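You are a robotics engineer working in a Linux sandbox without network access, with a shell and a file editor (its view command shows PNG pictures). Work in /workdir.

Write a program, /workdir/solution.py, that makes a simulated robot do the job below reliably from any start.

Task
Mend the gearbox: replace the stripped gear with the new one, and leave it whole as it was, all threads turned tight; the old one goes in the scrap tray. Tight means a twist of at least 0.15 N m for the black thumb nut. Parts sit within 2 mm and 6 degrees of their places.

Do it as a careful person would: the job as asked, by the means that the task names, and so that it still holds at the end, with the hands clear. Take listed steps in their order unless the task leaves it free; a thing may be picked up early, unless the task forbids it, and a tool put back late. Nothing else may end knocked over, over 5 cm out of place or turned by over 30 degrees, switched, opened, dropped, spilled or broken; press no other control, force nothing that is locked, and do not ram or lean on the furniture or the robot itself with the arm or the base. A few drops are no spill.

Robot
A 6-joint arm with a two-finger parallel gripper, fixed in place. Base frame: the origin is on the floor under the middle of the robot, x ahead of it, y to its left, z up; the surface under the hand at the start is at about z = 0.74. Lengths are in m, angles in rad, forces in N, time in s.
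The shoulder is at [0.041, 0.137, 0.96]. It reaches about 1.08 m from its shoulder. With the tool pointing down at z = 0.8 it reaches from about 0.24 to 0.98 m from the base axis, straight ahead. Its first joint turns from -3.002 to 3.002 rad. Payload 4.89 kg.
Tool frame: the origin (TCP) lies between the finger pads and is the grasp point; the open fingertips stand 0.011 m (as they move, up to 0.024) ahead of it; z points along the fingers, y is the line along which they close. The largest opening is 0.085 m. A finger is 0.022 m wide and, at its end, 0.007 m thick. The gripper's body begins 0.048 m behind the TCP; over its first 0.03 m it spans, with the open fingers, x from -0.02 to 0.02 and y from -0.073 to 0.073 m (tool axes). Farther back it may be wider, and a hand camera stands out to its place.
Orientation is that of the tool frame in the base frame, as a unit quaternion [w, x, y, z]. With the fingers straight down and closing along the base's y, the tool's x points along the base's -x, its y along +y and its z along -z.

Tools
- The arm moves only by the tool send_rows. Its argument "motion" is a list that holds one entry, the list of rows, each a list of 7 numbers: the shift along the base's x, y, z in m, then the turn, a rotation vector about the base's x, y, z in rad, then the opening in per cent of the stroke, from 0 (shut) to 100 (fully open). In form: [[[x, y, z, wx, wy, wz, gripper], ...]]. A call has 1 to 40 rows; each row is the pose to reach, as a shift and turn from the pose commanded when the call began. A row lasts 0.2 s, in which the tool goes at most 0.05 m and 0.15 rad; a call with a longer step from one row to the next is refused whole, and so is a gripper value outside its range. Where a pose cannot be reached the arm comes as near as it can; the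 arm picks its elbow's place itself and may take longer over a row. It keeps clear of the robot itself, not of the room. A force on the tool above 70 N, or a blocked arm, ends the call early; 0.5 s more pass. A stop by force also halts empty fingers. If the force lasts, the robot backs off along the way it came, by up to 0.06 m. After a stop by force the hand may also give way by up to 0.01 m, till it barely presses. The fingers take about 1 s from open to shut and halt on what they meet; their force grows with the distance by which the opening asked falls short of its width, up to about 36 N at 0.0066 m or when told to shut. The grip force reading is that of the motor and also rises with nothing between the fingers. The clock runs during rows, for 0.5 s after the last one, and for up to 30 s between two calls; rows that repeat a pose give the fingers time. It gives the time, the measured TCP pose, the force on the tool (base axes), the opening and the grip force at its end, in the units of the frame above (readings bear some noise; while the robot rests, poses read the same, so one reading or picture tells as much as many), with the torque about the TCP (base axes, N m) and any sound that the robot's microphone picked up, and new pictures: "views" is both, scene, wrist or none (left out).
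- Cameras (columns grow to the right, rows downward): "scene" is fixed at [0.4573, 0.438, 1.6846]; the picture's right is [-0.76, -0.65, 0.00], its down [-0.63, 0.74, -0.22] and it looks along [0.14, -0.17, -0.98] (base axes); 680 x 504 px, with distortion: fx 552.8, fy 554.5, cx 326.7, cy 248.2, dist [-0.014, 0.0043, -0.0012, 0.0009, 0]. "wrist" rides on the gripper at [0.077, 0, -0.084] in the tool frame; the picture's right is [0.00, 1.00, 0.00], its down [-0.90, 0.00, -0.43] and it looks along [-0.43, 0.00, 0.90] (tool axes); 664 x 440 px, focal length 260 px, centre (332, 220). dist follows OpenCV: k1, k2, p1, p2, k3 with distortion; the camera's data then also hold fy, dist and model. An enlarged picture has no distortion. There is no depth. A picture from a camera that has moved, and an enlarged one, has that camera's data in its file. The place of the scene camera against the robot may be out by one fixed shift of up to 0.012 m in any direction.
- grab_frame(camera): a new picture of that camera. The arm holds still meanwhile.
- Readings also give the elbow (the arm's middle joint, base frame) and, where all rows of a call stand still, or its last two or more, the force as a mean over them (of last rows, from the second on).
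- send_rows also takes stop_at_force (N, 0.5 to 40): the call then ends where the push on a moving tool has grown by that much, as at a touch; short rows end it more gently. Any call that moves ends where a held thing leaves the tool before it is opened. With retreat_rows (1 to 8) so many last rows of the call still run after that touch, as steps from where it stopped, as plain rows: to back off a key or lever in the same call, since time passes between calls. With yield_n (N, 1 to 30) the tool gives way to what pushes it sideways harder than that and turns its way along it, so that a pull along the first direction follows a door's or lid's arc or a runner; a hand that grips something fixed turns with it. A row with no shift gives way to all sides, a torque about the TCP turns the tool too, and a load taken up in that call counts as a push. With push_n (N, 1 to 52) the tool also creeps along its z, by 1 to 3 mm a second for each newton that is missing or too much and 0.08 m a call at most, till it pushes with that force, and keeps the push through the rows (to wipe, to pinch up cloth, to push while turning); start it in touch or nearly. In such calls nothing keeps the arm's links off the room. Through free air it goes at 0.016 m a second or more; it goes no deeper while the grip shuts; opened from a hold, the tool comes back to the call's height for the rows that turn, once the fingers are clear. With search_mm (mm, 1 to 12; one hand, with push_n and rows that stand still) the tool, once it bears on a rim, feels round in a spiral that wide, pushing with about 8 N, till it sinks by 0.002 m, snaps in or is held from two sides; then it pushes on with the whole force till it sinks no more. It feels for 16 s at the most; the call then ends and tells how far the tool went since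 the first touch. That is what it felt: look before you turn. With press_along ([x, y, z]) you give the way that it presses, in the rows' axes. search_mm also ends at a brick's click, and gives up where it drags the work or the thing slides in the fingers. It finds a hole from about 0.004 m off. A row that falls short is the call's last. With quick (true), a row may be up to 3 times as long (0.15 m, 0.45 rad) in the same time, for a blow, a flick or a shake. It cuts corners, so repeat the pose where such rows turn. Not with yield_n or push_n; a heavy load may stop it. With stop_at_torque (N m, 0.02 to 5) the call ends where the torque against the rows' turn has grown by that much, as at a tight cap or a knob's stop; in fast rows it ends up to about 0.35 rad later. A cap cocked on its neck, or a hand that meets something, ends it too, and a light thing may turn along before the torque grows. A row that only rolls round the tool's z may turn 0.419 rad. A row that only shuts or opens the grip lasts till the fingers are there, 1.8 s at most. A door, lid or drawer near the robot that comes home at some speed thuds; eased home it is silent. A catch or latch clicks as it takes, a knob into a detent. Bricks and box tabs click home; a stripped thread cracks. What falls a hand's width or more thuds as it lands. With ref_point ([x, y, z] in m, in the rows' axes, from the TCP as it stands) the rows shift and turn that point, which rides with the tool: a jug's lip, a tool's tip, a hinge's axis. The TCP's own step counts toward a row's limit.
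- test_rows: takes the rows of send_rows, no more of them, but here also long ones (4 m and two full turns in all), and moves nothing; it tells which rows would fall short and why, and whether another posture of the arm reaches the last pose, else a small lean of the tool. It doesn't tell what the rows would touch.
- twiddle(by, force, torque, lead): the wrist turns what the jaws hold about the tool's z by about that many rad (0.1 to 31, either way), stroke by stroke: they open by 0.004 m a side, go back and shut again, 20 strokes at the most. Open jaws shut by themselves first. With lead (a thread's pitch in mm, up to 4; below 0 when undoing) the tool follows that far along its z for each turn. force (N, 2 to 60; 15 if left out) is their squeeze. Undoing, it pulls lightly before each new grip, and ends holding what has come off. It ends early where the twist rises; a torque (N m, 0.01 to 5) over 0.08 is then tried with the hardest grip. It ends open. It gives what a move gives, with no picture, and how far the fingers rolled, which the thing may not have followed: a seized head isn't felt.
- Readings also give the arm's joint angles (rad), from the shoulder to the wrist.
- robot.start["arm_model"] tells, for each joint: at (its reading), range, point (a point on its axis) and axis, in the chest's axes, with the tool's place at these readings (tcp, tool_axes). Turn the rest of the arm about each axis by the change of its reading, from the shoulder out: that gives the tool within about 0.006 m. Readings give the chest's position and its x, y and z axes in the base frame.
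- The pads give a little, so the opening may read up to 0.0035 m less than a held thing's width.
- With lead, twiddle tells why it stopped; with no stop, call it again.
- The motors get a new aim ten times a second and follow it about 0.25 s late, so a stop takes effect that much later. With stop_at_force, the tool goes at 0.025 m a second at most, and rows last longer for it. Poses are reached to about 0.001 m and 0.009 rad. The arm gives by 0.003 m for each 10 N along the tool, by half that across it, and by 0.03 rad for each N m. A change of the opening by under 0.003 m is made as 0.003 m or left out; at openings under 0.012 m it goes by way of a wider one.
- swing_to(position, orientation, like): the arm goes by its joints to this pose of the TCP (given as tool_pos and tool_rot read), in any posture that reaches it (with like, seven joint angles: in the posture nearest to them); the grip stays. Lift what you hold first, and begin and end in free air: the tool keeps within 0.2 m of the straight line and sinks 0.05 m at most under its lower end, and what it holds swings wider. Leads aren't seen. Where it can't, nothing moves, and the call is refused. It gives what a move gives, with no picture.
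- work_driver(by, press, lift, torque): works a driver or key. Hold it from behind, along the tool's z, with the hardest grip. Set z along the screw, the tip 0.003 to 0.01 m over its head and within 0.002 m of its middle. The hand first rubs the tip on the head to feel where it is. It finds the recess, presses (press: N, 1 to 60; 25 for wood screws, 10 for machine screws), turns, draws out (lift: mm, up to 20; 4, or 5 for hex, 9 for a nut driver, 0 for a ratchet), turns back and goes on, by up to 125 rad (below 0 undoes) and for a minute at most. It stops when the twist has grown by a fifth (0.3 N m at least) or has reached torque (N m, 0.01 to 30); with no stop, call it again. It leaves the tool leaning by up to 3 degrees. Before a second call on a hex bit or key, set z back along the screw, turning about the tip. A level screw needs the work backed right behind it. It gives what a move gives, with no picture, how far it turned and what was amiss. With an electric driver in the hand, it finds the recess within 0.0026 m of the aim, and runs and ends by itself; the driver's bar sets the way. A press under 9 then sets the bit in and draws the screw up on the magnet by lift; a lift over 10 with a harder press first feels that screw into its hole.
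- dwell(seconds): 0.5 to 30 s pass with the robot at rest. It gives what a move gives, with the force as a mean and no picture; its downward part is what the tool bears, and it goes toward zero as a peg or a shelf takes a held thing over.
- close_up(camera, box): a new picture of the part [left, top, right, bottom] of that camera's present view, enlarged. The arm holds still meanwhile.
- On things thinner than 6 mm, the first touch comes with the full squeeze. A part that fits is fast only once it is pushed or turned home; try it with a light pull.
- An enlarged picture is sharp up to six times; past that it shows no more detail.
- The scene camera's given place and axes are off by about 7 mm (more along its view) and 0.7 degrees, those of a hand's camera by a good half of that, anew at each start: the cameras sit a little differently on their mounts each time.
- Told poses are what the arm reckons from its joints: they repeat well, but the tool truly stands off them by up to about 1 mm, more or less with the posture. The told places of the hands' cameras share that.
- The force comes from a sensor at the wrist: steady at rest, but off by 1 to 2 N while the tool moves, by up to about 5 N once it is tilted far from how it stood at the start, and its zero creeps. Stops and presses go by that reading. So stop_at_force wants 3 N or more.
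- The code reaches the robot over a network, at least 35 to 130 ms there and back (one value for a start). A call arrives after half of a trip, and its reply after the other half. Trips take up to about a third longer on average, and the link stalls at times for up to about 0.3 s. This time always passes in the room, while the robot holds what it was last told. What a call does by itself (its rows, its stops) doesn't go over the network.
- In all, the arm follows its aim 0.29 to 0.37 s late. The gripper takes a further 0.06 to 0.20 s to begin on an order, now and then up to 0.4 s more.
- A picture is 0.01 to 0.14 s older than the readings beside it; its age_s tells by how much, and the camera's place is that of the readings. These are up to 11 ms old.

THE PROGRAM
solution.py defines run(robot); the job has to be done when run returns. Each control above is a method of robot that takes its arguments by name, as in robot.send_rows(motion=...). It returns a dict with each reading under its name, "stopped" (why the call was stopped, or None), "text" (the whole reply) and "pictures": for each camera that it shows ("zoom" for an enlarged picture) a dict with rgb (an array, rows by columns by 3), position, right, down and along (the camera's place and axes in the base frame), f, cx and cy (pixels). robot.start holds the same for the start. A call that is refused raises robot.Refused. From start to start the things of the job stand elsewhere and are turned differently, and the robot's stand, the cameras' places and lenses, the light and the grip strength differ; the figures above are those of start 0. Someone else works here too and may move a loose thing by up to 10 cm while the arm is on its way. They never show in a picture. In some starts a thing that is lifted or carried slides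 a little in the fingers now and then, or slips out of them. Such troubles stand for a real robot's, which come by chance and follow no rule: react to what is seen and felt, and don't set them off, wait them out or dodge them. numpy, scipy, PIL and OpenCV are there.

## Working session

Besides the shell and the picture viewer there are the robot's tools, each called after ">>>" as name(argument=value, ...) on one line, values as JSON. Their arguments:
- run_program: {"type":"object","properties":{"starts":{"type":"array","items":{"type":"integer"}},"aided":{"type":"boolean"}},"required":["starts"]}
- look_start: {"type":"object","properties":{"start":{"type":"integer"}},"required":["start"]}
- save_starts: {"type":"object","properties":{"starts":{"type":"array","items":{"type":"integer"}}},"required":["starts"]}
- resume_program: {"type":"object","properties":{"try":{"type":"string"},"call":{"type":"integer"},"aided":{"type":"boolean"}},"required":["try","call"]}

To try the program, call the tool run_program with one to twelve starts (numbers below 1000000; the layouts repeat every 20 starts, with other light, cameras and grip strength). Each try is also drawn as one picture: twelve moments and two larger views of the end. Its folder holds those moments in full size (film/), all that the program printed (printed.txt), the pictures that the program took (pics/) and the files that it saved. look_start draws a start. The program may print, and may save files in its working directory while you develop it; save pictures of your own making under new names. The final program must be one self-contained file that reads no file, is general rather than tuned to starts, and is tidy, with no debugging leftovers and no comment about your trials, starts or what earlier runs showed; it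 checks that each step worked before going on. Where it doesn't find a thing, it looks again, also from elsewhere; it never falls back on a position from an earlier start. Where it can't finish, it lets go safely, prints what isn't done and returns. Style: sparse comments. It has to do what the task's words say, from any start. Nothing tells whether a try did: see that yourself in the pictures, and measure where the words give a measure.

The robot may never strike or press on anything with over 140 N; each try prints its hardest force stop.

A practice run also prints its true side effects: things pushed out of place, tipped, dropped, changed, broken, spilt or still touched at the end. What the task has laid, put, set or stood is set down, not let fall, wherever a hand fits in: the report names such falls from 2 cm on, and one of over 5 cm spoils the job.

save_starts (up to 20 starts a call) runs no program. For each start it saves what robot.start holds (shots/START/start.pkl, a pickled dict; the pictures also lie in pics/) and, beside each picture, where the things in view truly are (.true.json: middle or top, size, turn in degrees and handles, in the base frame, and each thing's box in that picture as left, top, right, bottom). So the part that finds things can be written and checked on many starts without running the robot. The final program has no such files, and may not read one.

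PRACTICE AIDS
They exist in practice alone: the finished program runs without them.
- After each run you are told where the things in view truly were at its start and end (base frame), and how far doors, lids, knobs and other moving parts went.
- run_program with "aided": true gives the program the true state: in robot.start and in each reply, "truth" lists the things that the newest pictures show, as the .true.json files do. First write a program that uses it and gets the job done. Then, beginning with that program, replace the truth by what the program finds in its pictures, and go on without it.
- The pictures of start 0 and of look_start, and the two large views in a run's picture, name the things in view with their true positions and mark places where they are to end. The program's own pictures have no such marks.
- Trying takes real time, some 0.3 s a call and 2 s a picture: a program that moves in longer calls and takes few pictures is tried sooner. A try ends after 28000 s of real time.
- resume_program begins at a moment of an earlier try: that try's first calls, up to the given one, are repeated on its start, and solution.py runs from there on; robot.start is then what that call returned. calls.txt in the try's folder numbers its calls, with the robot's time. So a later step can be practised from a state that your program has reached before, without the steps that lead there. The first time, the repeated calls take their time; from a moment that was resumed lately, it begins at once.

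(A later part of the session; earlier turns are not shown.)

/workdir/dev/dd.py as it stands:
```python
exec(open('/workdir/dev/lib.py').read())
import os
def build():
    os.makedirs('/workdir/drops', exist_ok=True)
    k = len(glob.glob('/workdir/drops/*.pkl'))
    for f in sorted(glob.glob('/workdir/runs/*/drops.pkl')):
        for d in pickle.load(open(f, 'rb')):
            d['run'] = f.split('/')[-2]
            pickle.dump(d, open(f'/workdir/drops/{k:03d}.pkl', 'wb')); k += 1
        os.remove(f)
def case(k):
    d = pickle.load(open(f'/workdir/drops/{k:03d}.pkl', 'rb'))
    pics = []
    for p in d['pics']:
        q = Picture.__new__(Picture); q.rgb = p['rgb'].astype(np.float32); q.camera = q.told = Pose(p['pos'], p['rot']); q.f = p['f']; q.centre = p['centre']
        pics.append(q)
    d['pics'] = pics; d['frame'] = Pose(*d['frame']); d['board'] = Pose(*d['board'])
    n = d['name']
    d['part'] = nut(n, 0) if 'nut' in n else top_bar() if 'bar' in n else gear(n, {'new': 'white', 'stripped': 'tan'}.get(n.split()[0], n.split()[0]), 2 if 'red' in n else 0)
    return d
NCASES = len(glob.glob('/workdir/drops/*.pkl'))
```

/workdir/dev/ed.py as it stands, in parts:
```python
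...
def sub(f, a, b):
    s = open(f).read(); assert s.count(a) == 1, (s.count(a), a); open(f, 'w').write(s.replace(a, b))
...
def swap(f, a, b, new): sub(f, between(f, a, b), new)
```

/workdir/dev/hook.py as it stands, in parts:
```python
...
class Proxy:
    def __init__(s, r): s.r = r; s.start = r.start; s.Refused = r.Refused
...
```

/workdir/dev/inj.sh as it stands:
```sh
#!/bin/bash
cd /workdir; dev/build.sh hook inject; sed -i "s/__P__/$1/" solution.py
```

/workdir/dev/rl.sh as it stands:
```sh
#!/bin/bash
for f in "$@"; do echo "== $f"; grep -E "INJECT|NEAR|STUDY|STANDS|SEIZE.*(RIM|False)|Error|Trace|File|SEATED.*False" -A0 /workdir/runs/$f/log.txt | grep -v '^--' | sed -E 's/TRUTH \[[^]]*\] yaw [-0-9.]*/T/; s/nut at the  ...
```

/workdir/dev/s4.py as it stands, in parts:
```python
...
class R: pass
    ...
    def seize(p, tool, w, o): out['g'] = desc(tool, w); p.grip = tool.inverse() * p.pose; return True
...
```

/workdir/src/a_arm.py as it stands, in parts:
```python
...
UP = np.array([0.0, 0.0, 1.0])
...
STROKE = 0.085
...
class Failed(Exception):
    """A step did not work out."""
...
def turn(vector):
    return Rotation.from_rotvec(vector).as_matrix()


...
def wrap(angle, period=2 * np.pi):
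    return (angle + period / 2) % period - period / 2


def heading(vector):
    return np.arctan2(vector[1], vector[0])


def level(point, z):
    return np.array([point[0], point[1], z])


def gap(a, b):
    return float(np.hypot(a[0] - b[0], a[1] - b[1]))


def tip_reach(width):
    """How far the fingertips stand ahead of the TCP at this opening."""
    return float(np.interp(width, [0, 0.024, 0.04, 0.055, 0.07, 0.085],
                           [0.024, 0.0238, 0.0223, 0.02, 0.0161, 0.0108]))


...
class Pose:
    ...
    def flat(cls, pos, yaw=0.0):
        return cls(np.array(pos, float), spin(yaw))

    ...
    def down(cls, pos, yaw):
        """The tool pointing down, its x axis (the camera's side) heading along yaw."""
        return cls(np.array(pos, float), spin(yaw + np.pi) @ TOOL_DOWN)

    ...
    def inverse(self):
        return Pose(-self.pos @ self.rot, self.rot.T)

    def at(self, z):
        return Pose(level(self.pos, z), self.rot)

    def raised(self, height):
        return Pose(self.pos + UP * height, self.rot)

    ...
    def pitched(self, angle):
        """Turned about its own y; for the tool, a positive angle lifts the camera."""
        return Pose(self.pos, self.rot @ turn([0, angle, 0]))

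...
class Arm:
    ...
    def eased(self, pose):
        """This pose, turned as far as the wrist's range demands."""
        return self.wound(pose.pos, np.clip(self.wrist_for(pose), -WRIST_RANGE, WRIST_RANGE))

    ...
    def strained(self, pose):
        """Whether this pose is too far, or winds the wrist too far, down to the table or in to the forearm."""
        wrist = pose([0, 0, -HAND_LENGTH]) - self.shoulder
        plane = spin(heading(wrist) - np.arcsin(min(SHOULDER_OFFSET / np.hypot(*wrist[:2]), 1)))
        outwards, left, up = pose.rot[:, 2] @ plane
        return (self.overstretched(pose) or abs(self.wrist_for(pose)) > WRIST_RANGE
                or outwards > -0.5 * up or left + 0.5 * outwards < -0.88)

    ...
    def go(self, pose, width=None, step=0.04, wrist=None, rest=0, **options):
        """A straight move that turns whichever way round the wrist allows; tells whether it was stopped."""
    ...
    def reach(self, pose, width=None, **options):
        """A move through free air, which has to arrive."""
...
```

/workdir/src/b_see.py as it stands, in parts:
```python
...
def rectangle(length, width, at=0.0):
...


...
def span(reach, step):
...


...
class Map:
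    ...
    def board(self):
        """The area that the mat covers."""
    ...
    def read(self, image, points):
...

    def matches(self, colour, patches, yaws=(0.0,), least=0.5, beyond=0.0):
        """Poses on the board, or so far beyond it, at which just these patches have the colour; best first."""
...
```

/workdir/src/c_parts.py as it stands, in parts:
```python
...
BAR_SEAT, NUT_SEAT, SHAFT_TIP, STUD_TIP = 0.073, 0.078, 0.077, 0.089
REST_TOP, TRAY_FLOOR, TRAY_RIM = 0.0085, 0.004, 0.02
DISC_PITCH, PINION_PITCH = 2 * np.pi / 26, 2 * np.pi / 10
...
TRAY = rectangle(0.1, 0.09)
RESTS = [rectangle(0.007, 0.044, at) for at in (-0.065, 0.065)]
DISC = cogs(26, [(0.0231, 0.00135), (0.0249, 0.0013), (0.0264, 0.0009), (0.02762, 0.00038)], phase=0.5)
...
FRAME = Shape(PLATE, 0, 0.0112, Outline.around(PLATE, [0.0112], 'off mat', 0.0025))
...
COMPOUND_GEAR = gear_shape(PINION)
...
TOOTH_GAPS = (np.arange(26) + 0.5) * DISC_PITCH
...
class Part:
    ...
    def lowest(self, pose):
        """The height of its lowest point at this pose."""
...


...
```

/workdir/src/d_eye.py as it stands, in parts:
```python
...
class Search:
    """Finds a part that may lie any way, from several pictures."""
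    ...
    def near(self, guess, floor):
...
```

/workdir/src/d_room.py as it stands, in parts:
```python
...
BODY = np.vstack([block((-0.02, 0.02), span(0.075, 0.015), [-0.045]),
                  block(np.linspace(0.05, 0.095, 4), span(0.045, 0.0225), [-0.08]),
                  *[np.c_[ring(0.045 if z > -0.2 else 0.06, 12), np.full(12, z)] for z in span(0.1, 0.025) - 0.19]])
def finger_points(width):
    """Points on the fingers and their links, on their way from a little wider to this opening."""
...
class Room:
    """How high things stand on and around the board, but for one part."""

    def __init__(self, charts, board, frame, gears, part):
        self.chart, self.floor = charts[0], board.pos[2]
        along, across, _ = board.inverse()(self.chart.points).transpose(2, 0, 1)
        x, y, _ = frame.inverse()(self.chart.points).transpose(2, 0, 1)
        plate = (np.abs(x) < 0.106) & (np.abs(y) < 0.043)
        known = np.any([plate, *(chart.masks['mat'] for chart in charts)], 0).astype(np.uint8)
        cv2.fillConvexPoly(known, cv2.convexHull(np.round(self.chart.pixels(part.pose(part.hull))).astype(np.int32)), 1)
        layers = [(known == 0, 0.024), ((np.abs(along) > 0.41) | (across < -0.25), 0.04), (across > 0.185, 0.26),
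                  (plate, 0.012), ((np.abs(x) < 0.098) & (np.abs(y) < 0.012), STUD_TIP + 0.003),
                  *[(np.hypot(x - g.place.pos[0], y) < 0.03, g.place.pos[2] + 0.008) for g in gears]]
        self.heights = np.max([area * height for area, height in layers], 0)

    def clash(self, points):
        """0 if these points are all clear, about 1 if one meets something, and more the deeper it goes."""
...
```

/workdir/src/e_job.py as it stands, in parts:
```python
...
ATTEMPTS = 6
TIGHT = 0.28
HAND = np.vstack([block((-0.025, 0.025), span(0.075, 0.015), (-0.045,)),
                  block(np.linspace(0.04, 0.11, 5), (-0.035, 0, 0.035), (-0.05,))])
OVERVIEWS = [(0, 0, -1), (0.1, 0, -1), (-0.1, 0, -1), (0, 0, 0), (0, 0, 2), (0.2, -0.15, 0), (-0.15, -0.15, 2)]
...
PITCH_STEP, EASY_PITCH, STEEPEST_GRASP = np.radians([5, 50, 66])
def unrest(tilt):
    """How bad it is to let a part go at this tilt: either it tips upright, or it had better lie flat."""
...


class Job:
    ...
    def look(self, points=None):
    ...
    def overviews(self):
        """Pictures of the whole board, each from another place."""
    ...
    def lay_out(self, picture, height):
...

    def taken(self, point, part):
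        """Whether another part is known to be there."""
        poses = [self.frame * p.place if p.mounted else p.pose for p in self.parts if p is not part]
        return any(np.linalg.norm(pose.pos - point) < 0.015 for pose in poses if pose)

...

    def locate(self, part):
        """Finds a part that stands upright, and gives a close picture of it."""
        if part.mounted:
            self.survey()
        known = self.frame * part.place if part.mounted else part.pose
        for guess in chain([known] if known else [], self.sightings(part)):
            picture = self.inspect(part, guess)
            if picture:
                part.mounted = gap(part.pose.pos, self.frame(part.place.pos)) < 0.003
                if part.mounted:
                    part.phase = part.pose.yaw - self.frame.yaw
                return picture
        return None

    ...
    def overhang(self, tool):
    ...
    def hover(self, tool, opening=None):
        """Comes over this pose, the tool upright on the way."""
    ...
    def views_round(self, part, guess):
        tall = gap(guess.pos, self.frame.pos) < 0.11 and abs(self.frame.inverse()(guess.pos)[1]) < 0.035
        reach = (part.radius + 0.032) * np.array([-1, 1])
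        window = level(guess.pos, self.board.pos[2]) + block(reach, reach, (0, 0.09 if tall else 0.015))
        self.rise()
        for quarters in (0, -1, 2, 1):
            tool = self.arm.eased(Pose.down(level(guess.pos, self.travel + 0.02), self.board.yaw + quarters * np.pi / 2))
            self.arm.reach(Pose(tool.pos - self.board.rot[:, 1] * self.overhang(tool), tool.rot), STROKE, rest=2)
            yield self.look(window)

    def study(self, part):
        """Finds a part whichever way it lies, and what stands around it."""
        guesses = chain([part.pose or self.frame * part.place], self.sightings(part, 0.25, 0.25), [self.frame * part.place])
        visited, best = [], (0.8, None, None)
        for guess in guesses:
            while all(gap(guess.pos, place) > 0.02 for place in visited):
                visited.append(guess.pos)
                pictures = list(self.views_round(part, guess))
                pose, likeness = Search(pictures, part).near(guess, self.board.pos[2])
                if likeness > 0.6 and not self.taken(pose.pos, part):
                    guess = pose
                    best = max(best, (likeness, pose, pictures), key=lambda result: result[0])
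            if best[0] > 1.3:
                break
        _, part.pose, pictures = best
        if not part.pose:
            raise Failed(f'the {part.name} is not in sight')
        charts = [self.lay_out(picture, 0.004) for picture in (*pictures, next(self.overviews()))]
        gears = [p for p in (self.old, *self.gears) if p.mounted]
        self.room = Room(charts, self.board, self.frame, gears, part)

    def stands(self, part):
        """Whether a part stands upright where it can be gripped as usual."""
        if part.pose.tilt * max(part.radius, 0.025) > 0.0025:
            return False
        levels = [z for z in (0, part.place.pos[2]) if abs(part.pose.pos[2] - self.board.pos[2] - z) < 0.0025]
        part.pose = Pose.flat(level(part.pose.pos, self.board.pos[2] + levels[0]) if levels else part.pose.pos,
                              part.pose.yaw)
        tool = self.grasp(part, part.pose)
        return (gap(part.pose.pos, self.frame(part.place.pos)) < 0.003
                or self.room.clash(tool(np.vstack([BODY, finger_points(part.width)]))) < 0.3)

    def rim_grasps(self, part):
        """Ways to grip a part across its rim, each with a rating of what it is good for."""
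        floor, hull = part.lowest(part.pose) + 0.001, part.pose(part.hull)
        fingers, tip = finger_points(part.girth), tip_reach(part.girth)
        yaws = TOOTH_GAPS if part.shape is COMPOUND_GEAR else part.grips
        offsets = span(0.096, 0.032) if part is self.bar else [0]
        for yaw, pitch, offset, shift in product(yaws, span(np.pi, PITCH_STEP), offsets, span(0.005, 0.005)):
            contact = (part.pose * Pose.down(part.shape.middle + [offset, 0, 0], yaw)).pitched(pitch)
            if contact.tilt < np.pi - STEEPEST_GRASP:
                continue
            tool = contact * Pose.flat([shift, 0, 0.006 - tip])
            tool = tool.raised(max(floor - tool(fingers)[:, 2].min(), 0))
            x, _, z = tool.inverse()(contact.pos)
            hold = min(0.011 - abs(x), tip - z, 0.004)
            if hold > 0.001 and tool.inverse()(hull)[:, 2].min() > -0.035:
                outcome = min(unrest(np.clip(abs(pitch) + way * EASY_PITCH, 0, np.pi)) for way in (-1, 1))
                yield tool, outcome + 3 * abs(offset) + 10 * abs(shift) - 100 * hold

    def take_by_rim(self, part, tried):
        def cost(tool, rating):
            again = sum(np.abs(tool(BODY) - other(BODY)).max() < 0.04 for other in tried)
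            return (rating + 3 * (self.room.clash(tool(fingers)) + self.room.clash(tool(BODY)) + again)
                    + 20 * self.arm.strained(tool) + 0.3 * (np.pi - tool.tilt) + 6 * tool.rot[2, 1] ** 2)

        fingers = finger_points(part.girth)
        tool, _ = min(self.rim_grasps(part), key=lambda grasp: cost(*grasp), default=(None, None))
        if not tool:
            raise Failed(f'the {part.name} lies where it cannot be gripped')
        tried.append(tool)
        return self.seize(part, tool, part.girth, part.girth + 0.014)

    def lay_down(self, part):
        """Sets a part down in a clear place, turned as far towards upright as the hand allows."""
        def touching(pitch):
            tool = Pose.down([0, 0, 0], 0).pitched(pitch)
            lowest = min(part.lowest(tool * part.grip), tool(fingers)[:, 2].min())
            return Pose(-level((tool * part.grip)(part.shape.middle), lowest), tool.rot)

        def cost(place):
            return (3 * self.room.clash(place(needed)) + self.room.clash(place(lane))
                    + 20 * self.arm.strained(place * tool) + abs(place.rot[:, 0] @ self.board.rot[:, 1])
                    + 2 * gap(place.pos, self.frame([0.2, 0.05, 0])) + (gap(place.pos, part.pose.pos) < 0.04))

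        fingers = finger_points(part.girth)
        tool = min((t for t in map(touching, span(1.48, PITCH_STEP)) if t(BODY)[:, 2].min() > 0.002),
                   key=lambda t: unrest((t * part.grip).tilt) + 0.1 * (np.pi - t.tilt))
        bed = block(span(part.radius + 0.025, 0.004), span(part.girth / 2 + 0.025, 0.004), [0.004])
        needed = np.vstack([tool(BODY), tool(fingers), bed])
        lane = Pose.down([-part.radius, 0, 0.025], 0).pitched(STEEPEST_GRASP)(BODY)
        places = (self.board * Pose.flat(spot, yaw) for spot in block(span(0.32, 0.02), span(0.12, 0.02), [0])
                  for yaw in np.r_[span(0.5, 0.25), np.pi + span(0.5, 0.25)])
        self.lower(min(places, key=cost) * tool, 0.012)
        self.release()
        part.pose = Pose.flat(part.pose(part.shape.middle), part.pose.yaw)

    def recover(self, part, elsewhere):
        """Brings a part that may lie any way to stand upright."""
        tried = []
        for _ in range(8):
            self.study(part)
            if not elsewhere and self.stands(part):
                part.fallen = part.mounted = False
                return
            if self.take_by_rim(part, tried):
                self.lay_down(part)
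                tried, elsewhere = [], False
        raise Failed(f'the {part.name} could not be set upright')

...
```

```bash
cd /workdir && cat dev/hook.py dev/inject.py dev/lib.py dev/ed.py; dev/rl.sh 019_start66 019_start64 019_start63; tail -40 runs/019_start66/log.txt | cut -c1-260
```

```text
import pickle, traceback
_log = open('log.txt', 'w', buffering=1)
_rec = []
_state = {'n': 0, 't': 0, 'truth': None, 'job': None}
def L(*a): print(f"[{_state['n']} {_state['t']:.0f}s]", *a, file=_log)
def six(p): return np.r_[p.pos * 1e3, Rotation.from_matrix(p.rot).as_rotvec() * 1e3].round(1).tolist()
class Proxy:
    def __init__(s, r): s.r = r; s.start = r.start; s.Refused = r.Refused
    def __getattr__(s, name):
        def call(**kw):
            o = getattr(s.r, name)(**kw)
            _state['n'] += 1; _state['t'] = o.get('t', _state['t'])
            _rec.append((name, kw, {k: ({c: {a: b for a, b in p.items() if a != 'rgb'} for c, p in v.items()} if k == 'pictures' else v) for k, v in o.items()}))
            if o.get('truth'): _state['truth'] = o['truth']
            if name == 'send_rows':
                m = kw['motion'][0]
                extra = [l for l in o['text'].split('\n') if not l.startswith(('t:', 'tool_', 'contact', 'mean f', 'wrist_t', 'grip_', 'joint', 'elbow', 'chest', 'stopped'))]
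                L('  rows', len(m), np.round(np.array(m[-1][:3]) * 1e3, 1).tolist(), round(m[-1][5], 2), round(m[-1][6]), {k: v for k, v in kw.items() if k != 'motion'}, '->', o['tool_pos'], o['contact_force'], o['wrist_torque'][2], o['grip_width'], o['joint angles'][-1], (o['stopped'] or '')[:110], extra or '')
            else: L('  ' + name, kw)
            return o
        return call
def _truth(part, pose):
    key = {'top bar': 'top bar', 'red gear': 'red drum'}.get(part.name, 'nut' if 'nut' in part.name else part.name)
    c = pose([0, 0, {'top bar': 0.0025}.get(part.name, 0.007 if 'nut' in part.name else 0.008)])
    ts = [t for t in _state['truth'] or [] if key in t['name'] and 'centre' in t]
    if not ts: return ''
    t = min(ts, key=lambda t: np.linalg.norm(c - t['centre']))
    return f"TRUTH {t['centre']} yaw {t['yaw']} tilt {t.get('tilt')} err {((c - t['centre']) * 1e3).round(1).tolist()}"
_recognise = recognise
def recognise(picture, part, guess, shifts, slack, *a, **k):
    pose, sup = _recognise(picture, part, guess, shifts, slack, *a, **k)
    L('RECOG', part.name, 'held' if slack is HELD else 'lying', round(sup, 2), 'moved', six(guess.inverse() * pose), 'tilt', round(pose.tilt * 1e3), 'yaw', round(np.degrees(pose.yaw), 1), _truth(part, pose))
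    return pose, sup
def _wrap(cls, name, after=None):
    f = getattr(cls, name)
    def g(self, *a, **k):
        if not after: L('>>', name, *[x.name for x in a if isinstance(x, Part)])
        r = f(self, *a, **k)
        if after: L(name.upper(), after(self, r, *a))
        return r
    setattr(cls, name, g)
for _n in 'find_gearbox find_frame take_off pick lift park seat scrap install unscrew screw_down check withdraw find_tray'.split(): _wrap(Job, _n)
_wrap(Job, 'survey', lambda s, r, *a: (s.frame.pos[:2] * 1e3).round(2).tolist() + [round(s.frame.yaw * 1e3, 1)])
_wrap(Job, 'lower', lambda s, r, *a: f'height {r * 1e3:.1f} off {((s.arm.pose.pos - a[0].pos)[:2] * 1e3).round(1)} yaw {wrap(s.arm.pose.yaw - a[0].yaw) * 1e3:.0f}')
_wrap(Job, 'seated', lambda s, r, *a: (a[0].name, bool(r), six((s.frame * a[0].place).inverse() * a[0].pose)))
_wrap(Job, 'measure_grip', lambda s, r, *a: six(Pose.down([0, 0, 0], 0) * s.held.grip))
_wrap(Job, 'tighten', lambda s, r, *a: r)
_wrap(Eye, 'calibrate', lambda s, r, *a: (six(s.correction), six(r[0]), [round(e.support(r[0]), 2) for e in r[1]]))
def _desc(job, t): return f"yaw {np.degrees(wrap(t.yaw - job.frame.yaw)):.0f} pitch {np.degrees(np.arcsin(t.rot[2,0])):.0f} roll {np.degrees(np.arcsin(t.rot[2,1])):.0f} at {(job.frame.inverse()(t.pos)*1e3).round().astype(int).tolist()}"
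_wrap(Search, 'near', lambda s, r, *a: f"{s.part.name} {r[1]:.2f} tilt {np.degrees(r[0].tilt):.0f} guess off {gap(a[0].pos, r[0].pos) * 1e3:.0f} " + _truth(s.part, r[0]))
_wrap(Job, 'study', lambda s, r, *a: f"{a[0].name} at {(s.frame.inverse()(a[0].pose.pos)*1e3).round().astype(int).tolist()} tilt {np.degrees(a[0].pose.tilt):.0f}")
_wrap(Job, 'stands', lambda s, r, *a: bool(r))
_wrap(Job, 'seize', lambda s, r, *a: f"{a[0].name} {'RIM' if a[0].fallen else ''} {r} {_desc(s, a[1])} width {s.arm.width}")
_wrap(Job, 'release', lambda s, r, *a: _desc(s, s.arm.pose))
_run = run
def run(robot):
    try: _run(Proxy(robot))
    except Exception: traceback.print_exc(file=_log); print(traceback.format_exc()[-500:])
    finally: pickle.dump(_rec, open('rec.pkl', 'wb'))

_rng = np.random.default_rng()
INJECT = __P__
_lift = Job.lift
_done = set()
def _l(self, part):
    _state['inject'] = None
    was = part.mounted
    _lift(self, part)
    key = part.name, was
    if not part.fallen and key not in _done and _rng.random() < INJECT.get(part.name.split()[0], 0):
        _state['inject'] = part, was
    if not part.fallen: _done.add(key)
Job.lift = _l
_send = Arm.send
def _s(self, rows, **options):
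    inj = _state.get('inject')
    shift, rot, w = rows[-1]
    if inj and self.load and not options and np.hypot(*shift[:2]) > 0.04:
        _state['inject'] = None
        part, was = inj
        n = max(len(rows), int(_rng.integers(4, 10)))
        share = _rng.uniform(0.05, 0.7) if was else _rng.uniform(0.4, 1)
        k = max(0, int(round(share * n)) - 1)
        L('INJECT', part.name, 'taking off' if was else 'fitting', round(share, 2))
        rows = [(shift * min(1, (i + 1) / n), rot * min(1, (i + 1) / n), part.width + 0.012 if k <= i < k + 4 else 0) for i in range(max(n, k + 4) + 8)][:40]
    return _send(self, rows, **options)
Arm.send = _s
_steps = Job.steps
if INJECT.get('short'):
    def _st(self):
        s = _steps(self)
        def again():
            _done.clear(); self.move(self.bar, self.pick, self.seat); self.seated(self.bar); self.take_off(self.bar)
        return s[:4] + [('again', again)] * 2
    Job.steps = _st
import pickle, glob, json, sys, os, time
DEBUG = False
for f in sorted(glob.glob('/workdir/src/[a-z]_*.py')):
    exec(compile(open(f).read(), f, 'exec'))
def overlay(pic, items, k=1):
    im = cv2.resize(np.nan_to_num(pic.rgb, nan=128)[..., ::-1].clip(0,255).astype(np.uint8), None, fx=k, fy=k, interpolation=cv2.INTER_CUBIC)
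    for shape, pose in items:
        for o in shape.outlines(pose, pic):
            for u, v in pic.project(pose(o.points)):
                if abs(u) < 1e4 and abs(v) < 1e4: cv2.circle(im, (int(((u + .5) * k - .5) * 8), int(((v + .5) * k - .5) * 8)), 8, (0, 255, 255), -1, cv2.LINE_AA, 3)
    return im
def montage(ims, cols, name='/tmp/m.png'):
    h=max(i.shape[0] for i in ims); w=max(i.shape[1] for i in ims)
    ims=[cv2.copyMakeBorder(i,0,h-i.shape[0],0,w-i.shape[1],cv2.BORDER_CONSTANT) for i in ims]
    while len(ims)%cols: ims.append(np.zeros_like(ims[0]))
    cv2.imwrite(name,np.vstack([np.hstack(ims[i:i+cols]) for i in range(0,len(ims),cols)]))
def six(p): return np.r_[p.pos * 1e3, Rotation.from_matrix(p.rot).as_rotvec() * 1e3].round(1)
np.set_printoptions(suppress=True, precision=2, linewidth=170)
def shot(run, n):
    rec = pickle.load(open(f'/workdir/runs/{run}/rec.pkl','rb'))
    fs = sorted(glob.glob(f'/workdir/runs/{run}/pics/*_zoom.png'), key=lambda f: int(f.split('/')[-1].split('_')[0]))
    return cv2.imread(fs[sum(r[0] == 'close_up' for r in rec[:n]) - 1])
A, B, C, D, R, E = (f'/workdir/src/{n}.py' for n in 'a_arm b_see c_parts d_eye d_room e_job'.split())
def sub(f, a, b):
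    s = open(f).read(); assert s.count(a) == 1, (s.count(a), a); open(f, 'w').write(s.replace(a, b))
def between(f, a, b):
    s = open(f).read(); i = s.index(a); return s[i:s.index(b, i)]
def swap(f, a, b, new): sub(f, between(f, a, b), new)
== 019_start66
[116 231s] INJECT top bar taking off 0.56
[126 246s] NEAR top bar 1.28 tilt 29 guess off 44 T tilt 41 err [0.2, -0.5, -1.5]
[134 266s] NEAR top bar 1.11 tilt 139 guess off 3 T tilt 41 err [-0.4, -0.7, -0.4]
[144 290s] NEAR top bar 0.75 tilt 131 guess off 11 T tilt 41 err [241.0, -201.3, -3.5]
[154 316s] NEAR top bar 0.75 tilt 129 guess off 12 T tilt 41 err [241.2, 202.3, -4.0]
[162 336s] NEAR top bar 0.87 tilt 154 guess off 21 T tilt 41 err [245.9, 90.4, -8.3]
[170 357s] NEAR top bar 0.86 tilt 149 guess off 19 T tilt 41 err [246.1, 109.3, -8.5]
[178 379s] NEAR top bar 0.71 tilt 153 guess off 17 T tilt 41 err [243.4, -282.5, -9.7]
[188 404s] NEAR top bar 0.84 tilt 152 guess off 29 T tilt 41 err [246.0, -57.0, -8.9]
[196 422s] NEAR top bar 0.83 tilt 156 guess off 2 T tilt 41 err [246.5, -59.0, -10.6]
[204 442s] NEAR top bar 0.73 tilt 39 guess off 30 T tilt 41 err [176.1, 451.3, 15.3]
== 019_start64
[116 240s] INJECT top bar taking off 0.6
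[126 255s] NEAR top bar 1.36 tilt 25 guess off 29 T tilt 26 err [-0.3, 0.1, 0.3]
[134 275s] NEAR top bar 1.50 tilt 25 guess off 0 T tilt 26 err [-0.5, 0.0, 0.7]
[136 288s] STUDY top bar at [0, -61, 6] tilt 25
[136 288s] STANDS False
== 019_start63
[116 230s] INJECT top bar taking off 0.3
[126 243s] NEAR top bar 1.86 tilt 180 guess off 36 T tilt 180 err [0.4, 0.3, 1.1]
[134 255s] NEAR top bar 1.83 tilt 180 guess off 0 T tilt 180 err [0.4, 0.1, 1.2]
[136 259s] STUDY top bar at [4, -56, 6] tilt 180
[136 259s] STANDS False
[139 268s] SEIZE top bar RIM False yaw -179 pitch 45 roll -0 at [109, -54, 27] width 0.0375
[149 283s] NEAR top bar 1.84 tilt 178 guess off 0 T tilt 180 err [0.5, 0.2, 1.1]
[151 288s] STUDY top bar at [4, -56, 6] tilt 178
[151 288s] STANDS False
[154 296s] SEIZE top bar RIM False yaw -174 pitch 65 roll 2 at [116, -54, 22] width 0.0381
[164 310s] NEAR top bar 1.84 tilt 178 guess off 0 T tilt 180 err [0.4, 0.2, 0.8]
[166 315s] STUDY top bar at [4, -56, 6] tilt 178
[166 315s] STANDS False
[169 324s] SEIZE top bar RIM False yaw 3 pitch -45 roll -2 at [109, -55, 26] width 0.0384
[179 336s] NEAR top bar 1.84 tilt 178 guess off 0 T tilt 180 err [0.2, 0.4, 1.2]
[181 341s] STUDY top bar at [4, -56, 6] tilt 178
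[181 341s] STANDS False
[184 349s] SEIZE top bar RIM False yaw -177 pitch 55 roll 1 at [112, -55, 24] width 0.0384
[194 363s] NEAR top bar 1.84 tilt 179 guess off 1 T tilt 180 err [0.5, 0.1, 1.2]
[196 368s] STUDY top bar at [4, -55, 6] tilt 179
[196 368s] STANDS False
[199 376s] SEIZE top bar RIM False yaw -176 pitch 65 roll 1 at [116, -54, 22] width 0.0375
[209 391s] NEAR top bar 1.83 tilt 178 guess off 0 T tilt 180 err [0.4, 0.5, 1.0]
[211 396s] STUDY top bar at [4, -56, 6] tilt 178
[211 396s] STANDS False
[214 404s] SEIZE top bar RIM False yaw -178 pitch 34 roll 1 at [106, -54, 27] width 0.0384
[224 418s] NEAR top bar 1.85 tilt 179 guess off 0 T tilt 180 err [0.3, 0.3, 1.3]
[226 423s] STUDY top bar at [4, -56, 6] tilt 179
[226 423s] STANDS False
[229 431s] SEIZE top bar RIM False yaw 2 pitch -35 roll -1 at [106, -55, 27] width 0.0384
[239 444s] NEAR top bar 1.84 tilt 178 guess off 0 T tilt 180 err [0.4, 0.4, 1.2]
[241 449s] STUDY top bar at [4, -56, 6] tilt 178
[241 449s] STANDS False
[244 457s] SEIZE top bar RIM False yaw -178 pitch 25 roll 2 at [103, -55, 28] width 0.0381
[180 393s]   close_up {'camera': 'wrist', 'box': [0, 0, 664, 440]}
[181 396s]   rows 9 [95.0, -201.9, -124.9] 1.57 100 {'quick': True} -> [0.7373, 0.363, 0.9037] [0.9, 1.2, 0.6] -0.02 0.0853 -1.253  
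[182 396s]   close_up {'camera': 'wrist', 'box': [0, 0, 460, 305]}
[183 398s]   rows 6 [49.8, 0.1, -0.1] -1.57 100 {'quick': True} -> [0.7864, 0.3634, 0.9032] [0.7, 0.9, 0.5] -0.03 0.0853 0.298  
[184 398s]   close_up {'camera': 'wrist', 'box': [101, 21, 554, 321]}
[185 400s]   rows 6 [-49.9, -0.1, 0.1] -1.57 100 {'quick': True} -> [0.7364, 0.3634, 0.9035] [0.9, 0.7, 0.0] -0.02 0.0853 1.885  
[186 400s]   close_up {'camera': 'wrist', 'box': [200, 0, 664, 307]}
[187 404s]   rows 14 [-36.9, -0.1, -0.0] 4.65 100 {'quick': True} -> [0.6999, 0.3626, 0.9037] [1.0, 0.3, 0.8] 0.0 0.0853 -2.747  
[188 404s]   close_up {'camera': 'wrist', 'box': [5, 0, 602, 396]}
[188 404s] NEAR top bar 0.84 tilt 152 guess off 29 TRUTH [0.569, 0.449, 0.759] yaw -90.0 tilt 41 err [246.0, -57.0, -8.9]
[189 415s]   rows 6 [37.0, 29.0, -0.1] -1.51 100 {'quick': True} -> [0.7369, 0.3921, 0.9037] [0.3, -0.1, 0.3] -0.02 0.0853 -1.215  
[190 415s]   close_up {'camera': 'wrist', 'box': [0, 0, 461, 305]}
[191 417s]   rows 6 [50.0, -0.0, -0.1] -1.57 100 {'quick': True} -> [0.7873, 0.392, 0.9035] [0.2, 0.8, 0.0] -0.02 0.0853 0.333  
[192 417s]   close_up {'camera': 'wrist', 'box': [107, 33, 549, 325]}
[193 419s]   rows 6 [-50.2, 0.0, -0.0] -1.57 100 {'quick': True} -> [0.737, 0.392, 0.9038] [1.2, 0.2, -0.1] -0.02 0.0853 1.923  
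[194 419s]   close_up {'camera': 'wrist', 'box': [200, 0, 664, 308]}
[195 422s]   rows 14 [-36.1, 0.0, -0.1] 4.68 100 {'quick': True} -> [0.7007, 0.3919, 0.9031] [1.7, 1.2, 0.4] -0.02 0.0853 -2.74  
[196 422s]   close_up {'camera': 'wrist', 'box': [7, 0, 619, 406]}
[196 422s] NEAR top bar 0.83 tilt 156 guess off 2 TRUTH [0.569, 0.449, 0.759] yaw -90.0 tilt 41 err [246.5, -59.0, -10.6]
[197 435s]   rows 13 [-12.6, 418.5, -21.9] -1.5 100 {'quick': True} -> [0.688, 0.8104, 0.8809] [1.4, 1.3, 1.7] 0.03 0.0853 -0.785  
[198 435s]   close_up {'camera': 'wrist', 'box': [74, 0, 592, 344]}
[199 437s]   rows 6 [14.7, -1.5, -1.5] -1.34 100 {'quick': True} -> [0.7031, 0.809, 0.8798] [1.0, 1.9, 2.2] -0.01 0.0853 0.771  
[200 437s]   close_up {'camera': 'wrist', 'box': [0, 0, 533, 353]}
[201 439s]   rows 6 [-14.7, 1.5, 1.6] -1.34 100 {'quick': True} -> [0.6884, 0.8103, 0.8818] [1.0, 1.5, 1.8] 0.0 0.0853 2.353  
[202 439s]   close_up {'camera': 'wrist', 'box': [39, 0, 595, 368]}
[203 442s]   rows 14 [-28.7, 5.3, 4.4] 4.09 100 {'quick': True} -> [0.659, 0.8162, 0.8861] [2.0, 1.4, 1.4] 0.05 0.0853 -2.335  
[204 442s]   close_up {'camera': 'wrist', 'box': [149, 0, 616, 309]}
[204 442s] NEAR top bar 0.73 tilt 39 guess off 30 TRUTH [0.569, 0.449, 0.759] yaw -90.0 tilt 41 err [176.1, 451.3, 15.3]
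[205 453s]   rows 2 [-24.0, -32.6, -6.1] -0.05 100 {} -> [0.635, 0.7835, 0.8801] [1.5, 0.9, 0.8] 0.03 0.0853 -2.292  
[206 455s]   rows 6 [50.7, 50.9, -1.8] -1.37 100 {'quick': True} -> [0.6849, 0.8326, 0.8779] [1.8, 1.5, 2.3] 0.05 0.0853 -0.77  
[207 455s]   close_up {'camera': 'wrist', 'box': [82, 0, 620, 356]}
[208 456s]   rows 6 [8.2, 0.8, 0.1] -1.31 100 {'quick': True} -> [0.6865, 0.8322, 0.8782] [1.6, 1.5, 2.1] 0.03 0.0853 -0.506  ['out of reach, approached as far as the arm can: row 1 (row 1: joint 3 at its end (1 is at the shoulder); short by 0.003 m and 0.14 r
[209 457s]   rows 6 [7.4, 2.3, -0.1] -1.09 100 {'quick': True} -> [0.6877, 0.831, 0.8771] [1.6, 2.1, 2.1] 0.01 0.0853 0.08  ['out of reach, approached as far as the arm can: row 2 (row 2: joint 3 at its end (1 is at the shoulder); short by 0.003 m and 0.07 rad
[210 458s]   rows 4 [6.2, 3.5, 1.0] -0.6 100 {'quick': True} -> [0.6891, 0.8309, 0.8776] [1.7, 1.5, 1.9] 0.05 0.0853 0.384  ['out of reach, approached as far as the arm can: row 1 (row 1: joint 3 at its end (1 is at the shoulder); short by 0.003 m and 0.052 ra
[210 458s] >> withdraw
[211 459s]   rows 1 [0.0, 0.0, 0.0] 0.0 100 {} -> [0.6891, 0.831, 0.878] [1.6, 1.7, 2.1] 0.03 0.0853 0.38  
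[212 460s]   rows 1 [0.0, 0.0, 5.8] 0.0 100 {} -> [0.6891, 0.831, 0.8832] [1.7, 1.7, 1.9] 0.03 0.0853 0.38  
[213 461s]   rows 2 [-30.1, -39.7, -9.6] -0.07 100 {} -> [0.6591, 0.7912, 0.8745] [0.9, 1.8, 1.1] -0.02 0.0853 0.447  
[214 464s]   rows 11 [-17.2, -326.0, 154.4] -0.33 100 {} -> [0.6415, 0.4657, 1.0285] [0.8, 1.0, 0.0] -0.01 0.0853 0.492  
[215 464s]   close_up {'camera': 'wrist', 'box': [0, 0, 664, 440]}
```

```bash
cd /workdir && cat > /tmp/p.py <<'EOF'
exec(open('/workdir/dev/ed.py').read())
# bounded search
swap(E, "    def taken(self, point, part):", "    def locate(self, part):", '''    def plausible(self, point, part):
        """Whether a part may be sought there: within reach, not behind the board, and not where another one is."""
        others = [self.frame * p.place if p.mounted else p.pose for p in self.parts if p is not part]
        return (0.3 < gap(point, self.arm.shoulder) < 0.95 and self.board.inverse()(point)[1] < 0.19
                and all(np.linalg.norm(pose.pos - point) > 0.015 for pose in others if pose))

    def sightings(self, part, least=0.5, beyond=0.0):
        yaws = span(np.pi / 2, 0.03) if part is self.bar else (self.frame.yaw,)
        for picture in self.overviews():
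            for match in self.lay_out(picture, part.shape.top).matches(part.colour, [part.patch], yaws, least, beyond):
                match = match.at(self.board.pos[2])
                if self.plausible(match.pos, part):
                    yield match

''')
swap(E, "        for quarters in (0, -1, 2, 1):\n", "    def stands(self, part):", '''        for quarters in (0, -1, 2, 1):
            tool = Pose.down(level(guess.pos, self.travel + 0.02), self.board.yaw + quarters * np.pi / 2)
            tool = self.arm.eased(tool)
            with suppress(Failed):
                self.arm.reach(Pose(tool.pos - self.board.rot[:, 1] * self.overhang(tool), tool.rot), STROKE, rest=2)
            yield self.look(window)

    def study(self, part):
        """Finds a part whichever way it lies, and what stands around it."""
        home = self.frame * part.place
        roll, convincing = (0, 1.05) if part is self.bar else (0.25, 1.3)
        visited, best = [], (0.8, None, None)
        for guess in chain([part.pose or home], self.sightings(part, 0.25, roll), [home]):
            while all(gap(guess.pos, place) > 0.02 for place in visited):
                visited.append(guess.pos)
                pictures = list(self.views_round(part, guess))
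                pose, likeness = Search(pictures, part).near(guess, self.board.pos[2])
                if likeness > 0.6 and self.plausible(pose.pos, part):
                    guess = pose
                    best = max(best, (likeness, pose, pictures), key=lambda result: result[0])
            if best[0] > convincing:
                break
        _, part.pose, pictures = best
        if not part.pose:
            raise Failed(f'the {part.name} is not in sight')
        charts = [self.lay_out(picture, 0.004) for picture in (*pictures, next(self.overviews()))]
        gears = [p for p in (self.old, *self.gears) if p.mounted]
        self.room = Room(charts, self.board, self.frame, self.rests, gears, part)

''')
swap(E, "    def rim_grasps(self, part):", "    def lay_down(self, part):", '''    def rim_grasps(self, part):
        """Ways to grip a part across its rim, each with a rating of what it is good for."""
        floor, hull = part.lowest(part.pose) + 0.001, part.pose(part.hull)
        fingers, tip = finger_points(part.girth), tip_reach(part.girth)
        yaws = TOOTH_GAPS if part.shape is COMPOUND_GEAR else part.grips
        offsets, roll = [0], 0.0
        if part is self.bar:
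            offsets, roll = span(0.096, 0.032), wrap(heading(part.pose.rot[2, ::-1]), np.pi)
        middle = part.pose * Pose(part.shape.middle, turn([-roll, 0, 0]))
        for yaw, pitch, offset, shift in product(yaws, span(np.pi, PITCH_STEP), offsets, span(0.005, 0.005)):
            contact = (middle * Pose.down([offset, 0, 0], yaw)).pitched(pitch)
            if contact.tilt < np.pi - STEEPEST_GRASP:
                continue
            tool = contact * Pose.flat([shift, 0, 0.006 + 0.01 * abs(roll) - tip])
            tool = tool.raised(max(floor - tool(fingers)[:, 2].min(), 0))
            x, _, z = tool.inverse()(contact.pos)
            hold = min(0.011 - abs(x), tip - z, 0.004)
            if hold > 0.001 and tool.inverse()(hull)[:, 2].min() > -0.035:
                outcome = min(unrest(np.clip(abs(pitch) + way * EASY_PITCH, 0, np.pi)) for way in (-1, 1))
                yield tool, outcome + 3 * abs(offset) + 10 * abs(shift) - 100 * hold

    def trouble(self, tool, fingers):
        return 3 * (self.room.clash(tool(fingers)) + self.room.clash(tool(BODY))) + 20 * self.arm.strained(tool)

    def rim_grasp(self, part, tried):
        """The best grasp unlike those tried, if there is any."""
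        def cost(tool, rating):
            again = sum(np.abs(tool(BODY) - other(BODY)).max() < 0.04 for other in tried)
            return rating + self.trouble(tool, fingers) + 3 * again + 0.3 * (np.pi - tool.tilt) + 6 * tool.rot[2, 1] ** 2

        fingers = finger_points(part.girth)
        return min(self.rim_grasps(part), key=lambda grasp: cost(*grasp), default=[None])[0]

    def shove(self, part):
        """Pushes a part that is hemmed in towards more room, with shut fingers."""
        def pushes():
            yaws = (0, np.pi) if part is self.bar else span(np.pi, np.pi / 8)
            for yaw, aside, height in product(yaws, span(0.008, 0.002), (0.0015, FRAME.top + 0.002)):
                lane = Pose.flat(level(middle, self.board.pos[2] + height), part.pose.yaw + yaw)
                _, y, z = lane.inverse()(rim).T
                if (z[np.abs(y - aside) < 0.008] > 0.002).any():
                    for side in (-np.pi / 2, np.pi / 2):
                        start = Pose.down([-part.radius - 0.016, aside, tip_reach(0)], side)
                        yield lane * start, SHOVE * lane.rot[:, 0]

        def cost(tool, way):
            return (max(self.trouble(Pose(tool.pos + share * way, tool.rot), fingers) for share in (0, 0.3, 0.7, 1))
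                    + 3 * self.room.clash(rim + 0.8 * way + 0.004 * UP) - 100 * way @ (middle - self.frame.pos))

        middle, rim, fingers = part.pose(part.shape.middle), part.pose(part.shape.rim.points), finger_points(0)
        tool, way = min(pushes(), key=lambda push: cost(*push))
        self.hover(tool, 0.0)
        if not self.arm.go(tool, step=0.005, stop_at_force=5):
            self.arm.go(Pose(tool.pos + way, tool.rot), step=0.003, stop_at_force=5)
            pushed = (self.arm.pose.pos - tool.pos) @ way / SHOVE
            part.pose = Pose(part.pose.pos + way * max(pushed - 0.009, 0) / SHOVE, part.pose.rot)
            self.arm.go(Pose(self.arm.aim.pos - 0.1 * way, tool.rot))

''')
swap(E, "        tried = []\n        for _ in range(8):", "        raise Failed(f'the {part.name} could not be set upright')", '''        tried, shoved = [], False
        for _ in range(12):
            self.study(part)
            if not elsewhere and self.stands(part):
                part.fallen = part.mounted = False
                return
            tool = self.rim_grasp(part, tried)
            hemmed_in = not tool or len(tried) > 1 or self.trouble(tool, finger_points(part.girth)) > 2
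            shoved = hemmed_in and not shoved and part.pose.pos[2] < self.board.pos[2] + 0.03
            if shoved:
                self.shove(part)
            elif tool:
                tried.append(tool)
                width = np.ptp(part.pose(part.shape.rim.points) @ tool.rot[:, 1])
                if self.seize(part, tool, width, part.girth + 0.014):
                    self.lay_down(part)
                    tried, elsewhere = [], False
''')
sub(E, "TIGHT = 0.28\n", "TIGHT = 0.28\nSHOVE = 0.05\n")
sub(R, "def __init__(self, charts, board, frame, gears, part):", "def __init__(self, charts, board, frame, rests, gears, part):")
sub(R, "        known = np.any([plate, *(", '''        u, v, _ = rests.inverse()(self.chart.points).transpose(2, 0, 1)
        rest = (np.abs(np.abs(u) - REST_SPACING / 2) < 0.008) & (np.abs(v) < 0.027)
        known = np.any([plate, rest, *(''')
sub(R, "                  (plate, 0.012), (", "                  (plate, 0.012), (rest, REST_TOP), (")
sub(C, "RESTS = [rectangle(0.007, 0.044, at) for at in (-0.065, 0.065)]", "RESTS = [rectangle(0.007, 0.044, side * REST_SPACING / 2) for side in (-1, 1)]")
sub(C, "REST_TOP, TRAY_FLOOR, TRAY_RIM = 0.0085, 0.004, 0.02", "REST_TOP, REST_SPACING, TRAY_FLOOR, TRAY_RIM = 0.0085, 0.13, 0.004, 0.02")
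EOF
python3 /tmp/p.py && sed -i "s/for _n in 'find_gearbox/for _n in 'shove lay_down find_gearbox/" dev/hook.py && sed -i 's/INJECT|NEAR/INJECT|shove|RELEASE.*pitch -?[0-9][0-9]|NEAR/' dev/rl.sh && cat dev/s4.py && dev/inj.sh "dict(top=0.9, short=1)"
```

```text
exec(open('/workdir/dev/dd.py').read())
poses = pickle.load(open('/tmp/poses.pkl', 'rb'))
class R: pass
def trial(k):
    d = case(k); r = R(); r.start = pickle.load(open('shots/0/start.pkl', 'rb'))
    job = Job(r); job.board, job.frame = d['board'], d['frame']
    part = [p for p in job.parts if p.name == d['name']][0]
    order = [*job.nuts, job.bar, job.gears[2], job.gears[1], job.old, job.gears[0]]
    for p in order[:order.index(part) + 1]: p.mounted = False
    part.pose = Pose(*poses[k]); part.fallen = True
    job.room = Room([job.lay_out(p, 0.004) for p in d['pics']], job.board, job.frame, [p for p in (job.old, *job.gears) if p.mounted], part)
    txt = f"{k} {part.name[:8]} at {(job.frame.inverse()(part.pose.pos)*1e3).round().astype(int).tolist()} tilt {np.degrees(part.pose.tilt):.0f}"
    t0 = time.time()
    if job.stands(part): return txt + ' stands'
    out = {}
    def desc(t, w): return f"yaw {np.degrees(wrap(t.yaw - job.frame.yaw)):.0f} pitch {np.degrees(np.arcsin(t.rot[2,0])):.0f} roll {np.degrees(np.arcsin(t.rot[2,1])):.0f} at {(job.frame.inverse()(t.pos)*1e3).round().astype(int).tolist()} hits {job.room.clash(t(finger_points(w))):.1f} {job.room.clash(t(BODY)):.1f}{' STRAIN' * bool(job.arm.strained(t))}"
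    def seize(p, tool, w, o): out['g'] = desc(tool, w); p.grip = tool.inverse() * p.pose; return True
    def lower(tool, slow): out['r'] = desc(tool, part.girth) + f' -> {np.degrees((tool * part.grip).tilt):.0f}'
    job.seize, job.lower, job.release = seize, lower, lambda: None
    try: job.take_by_rim(part, []); job.lay_down(part)
    except Failed as e: return txt + str(e)
    return f"{txt} | {out['g']} | {out['r']} {time.time() - t0:.0f}s"
from multiprocessing import Pool
cv2.setNumThreads(1)
with Pool(2) as pool: print(*pool.map(trial, [int(a) for a in sys.argv[1:]] or range(NCASES)), sep='\n')
1644 solution.py
```

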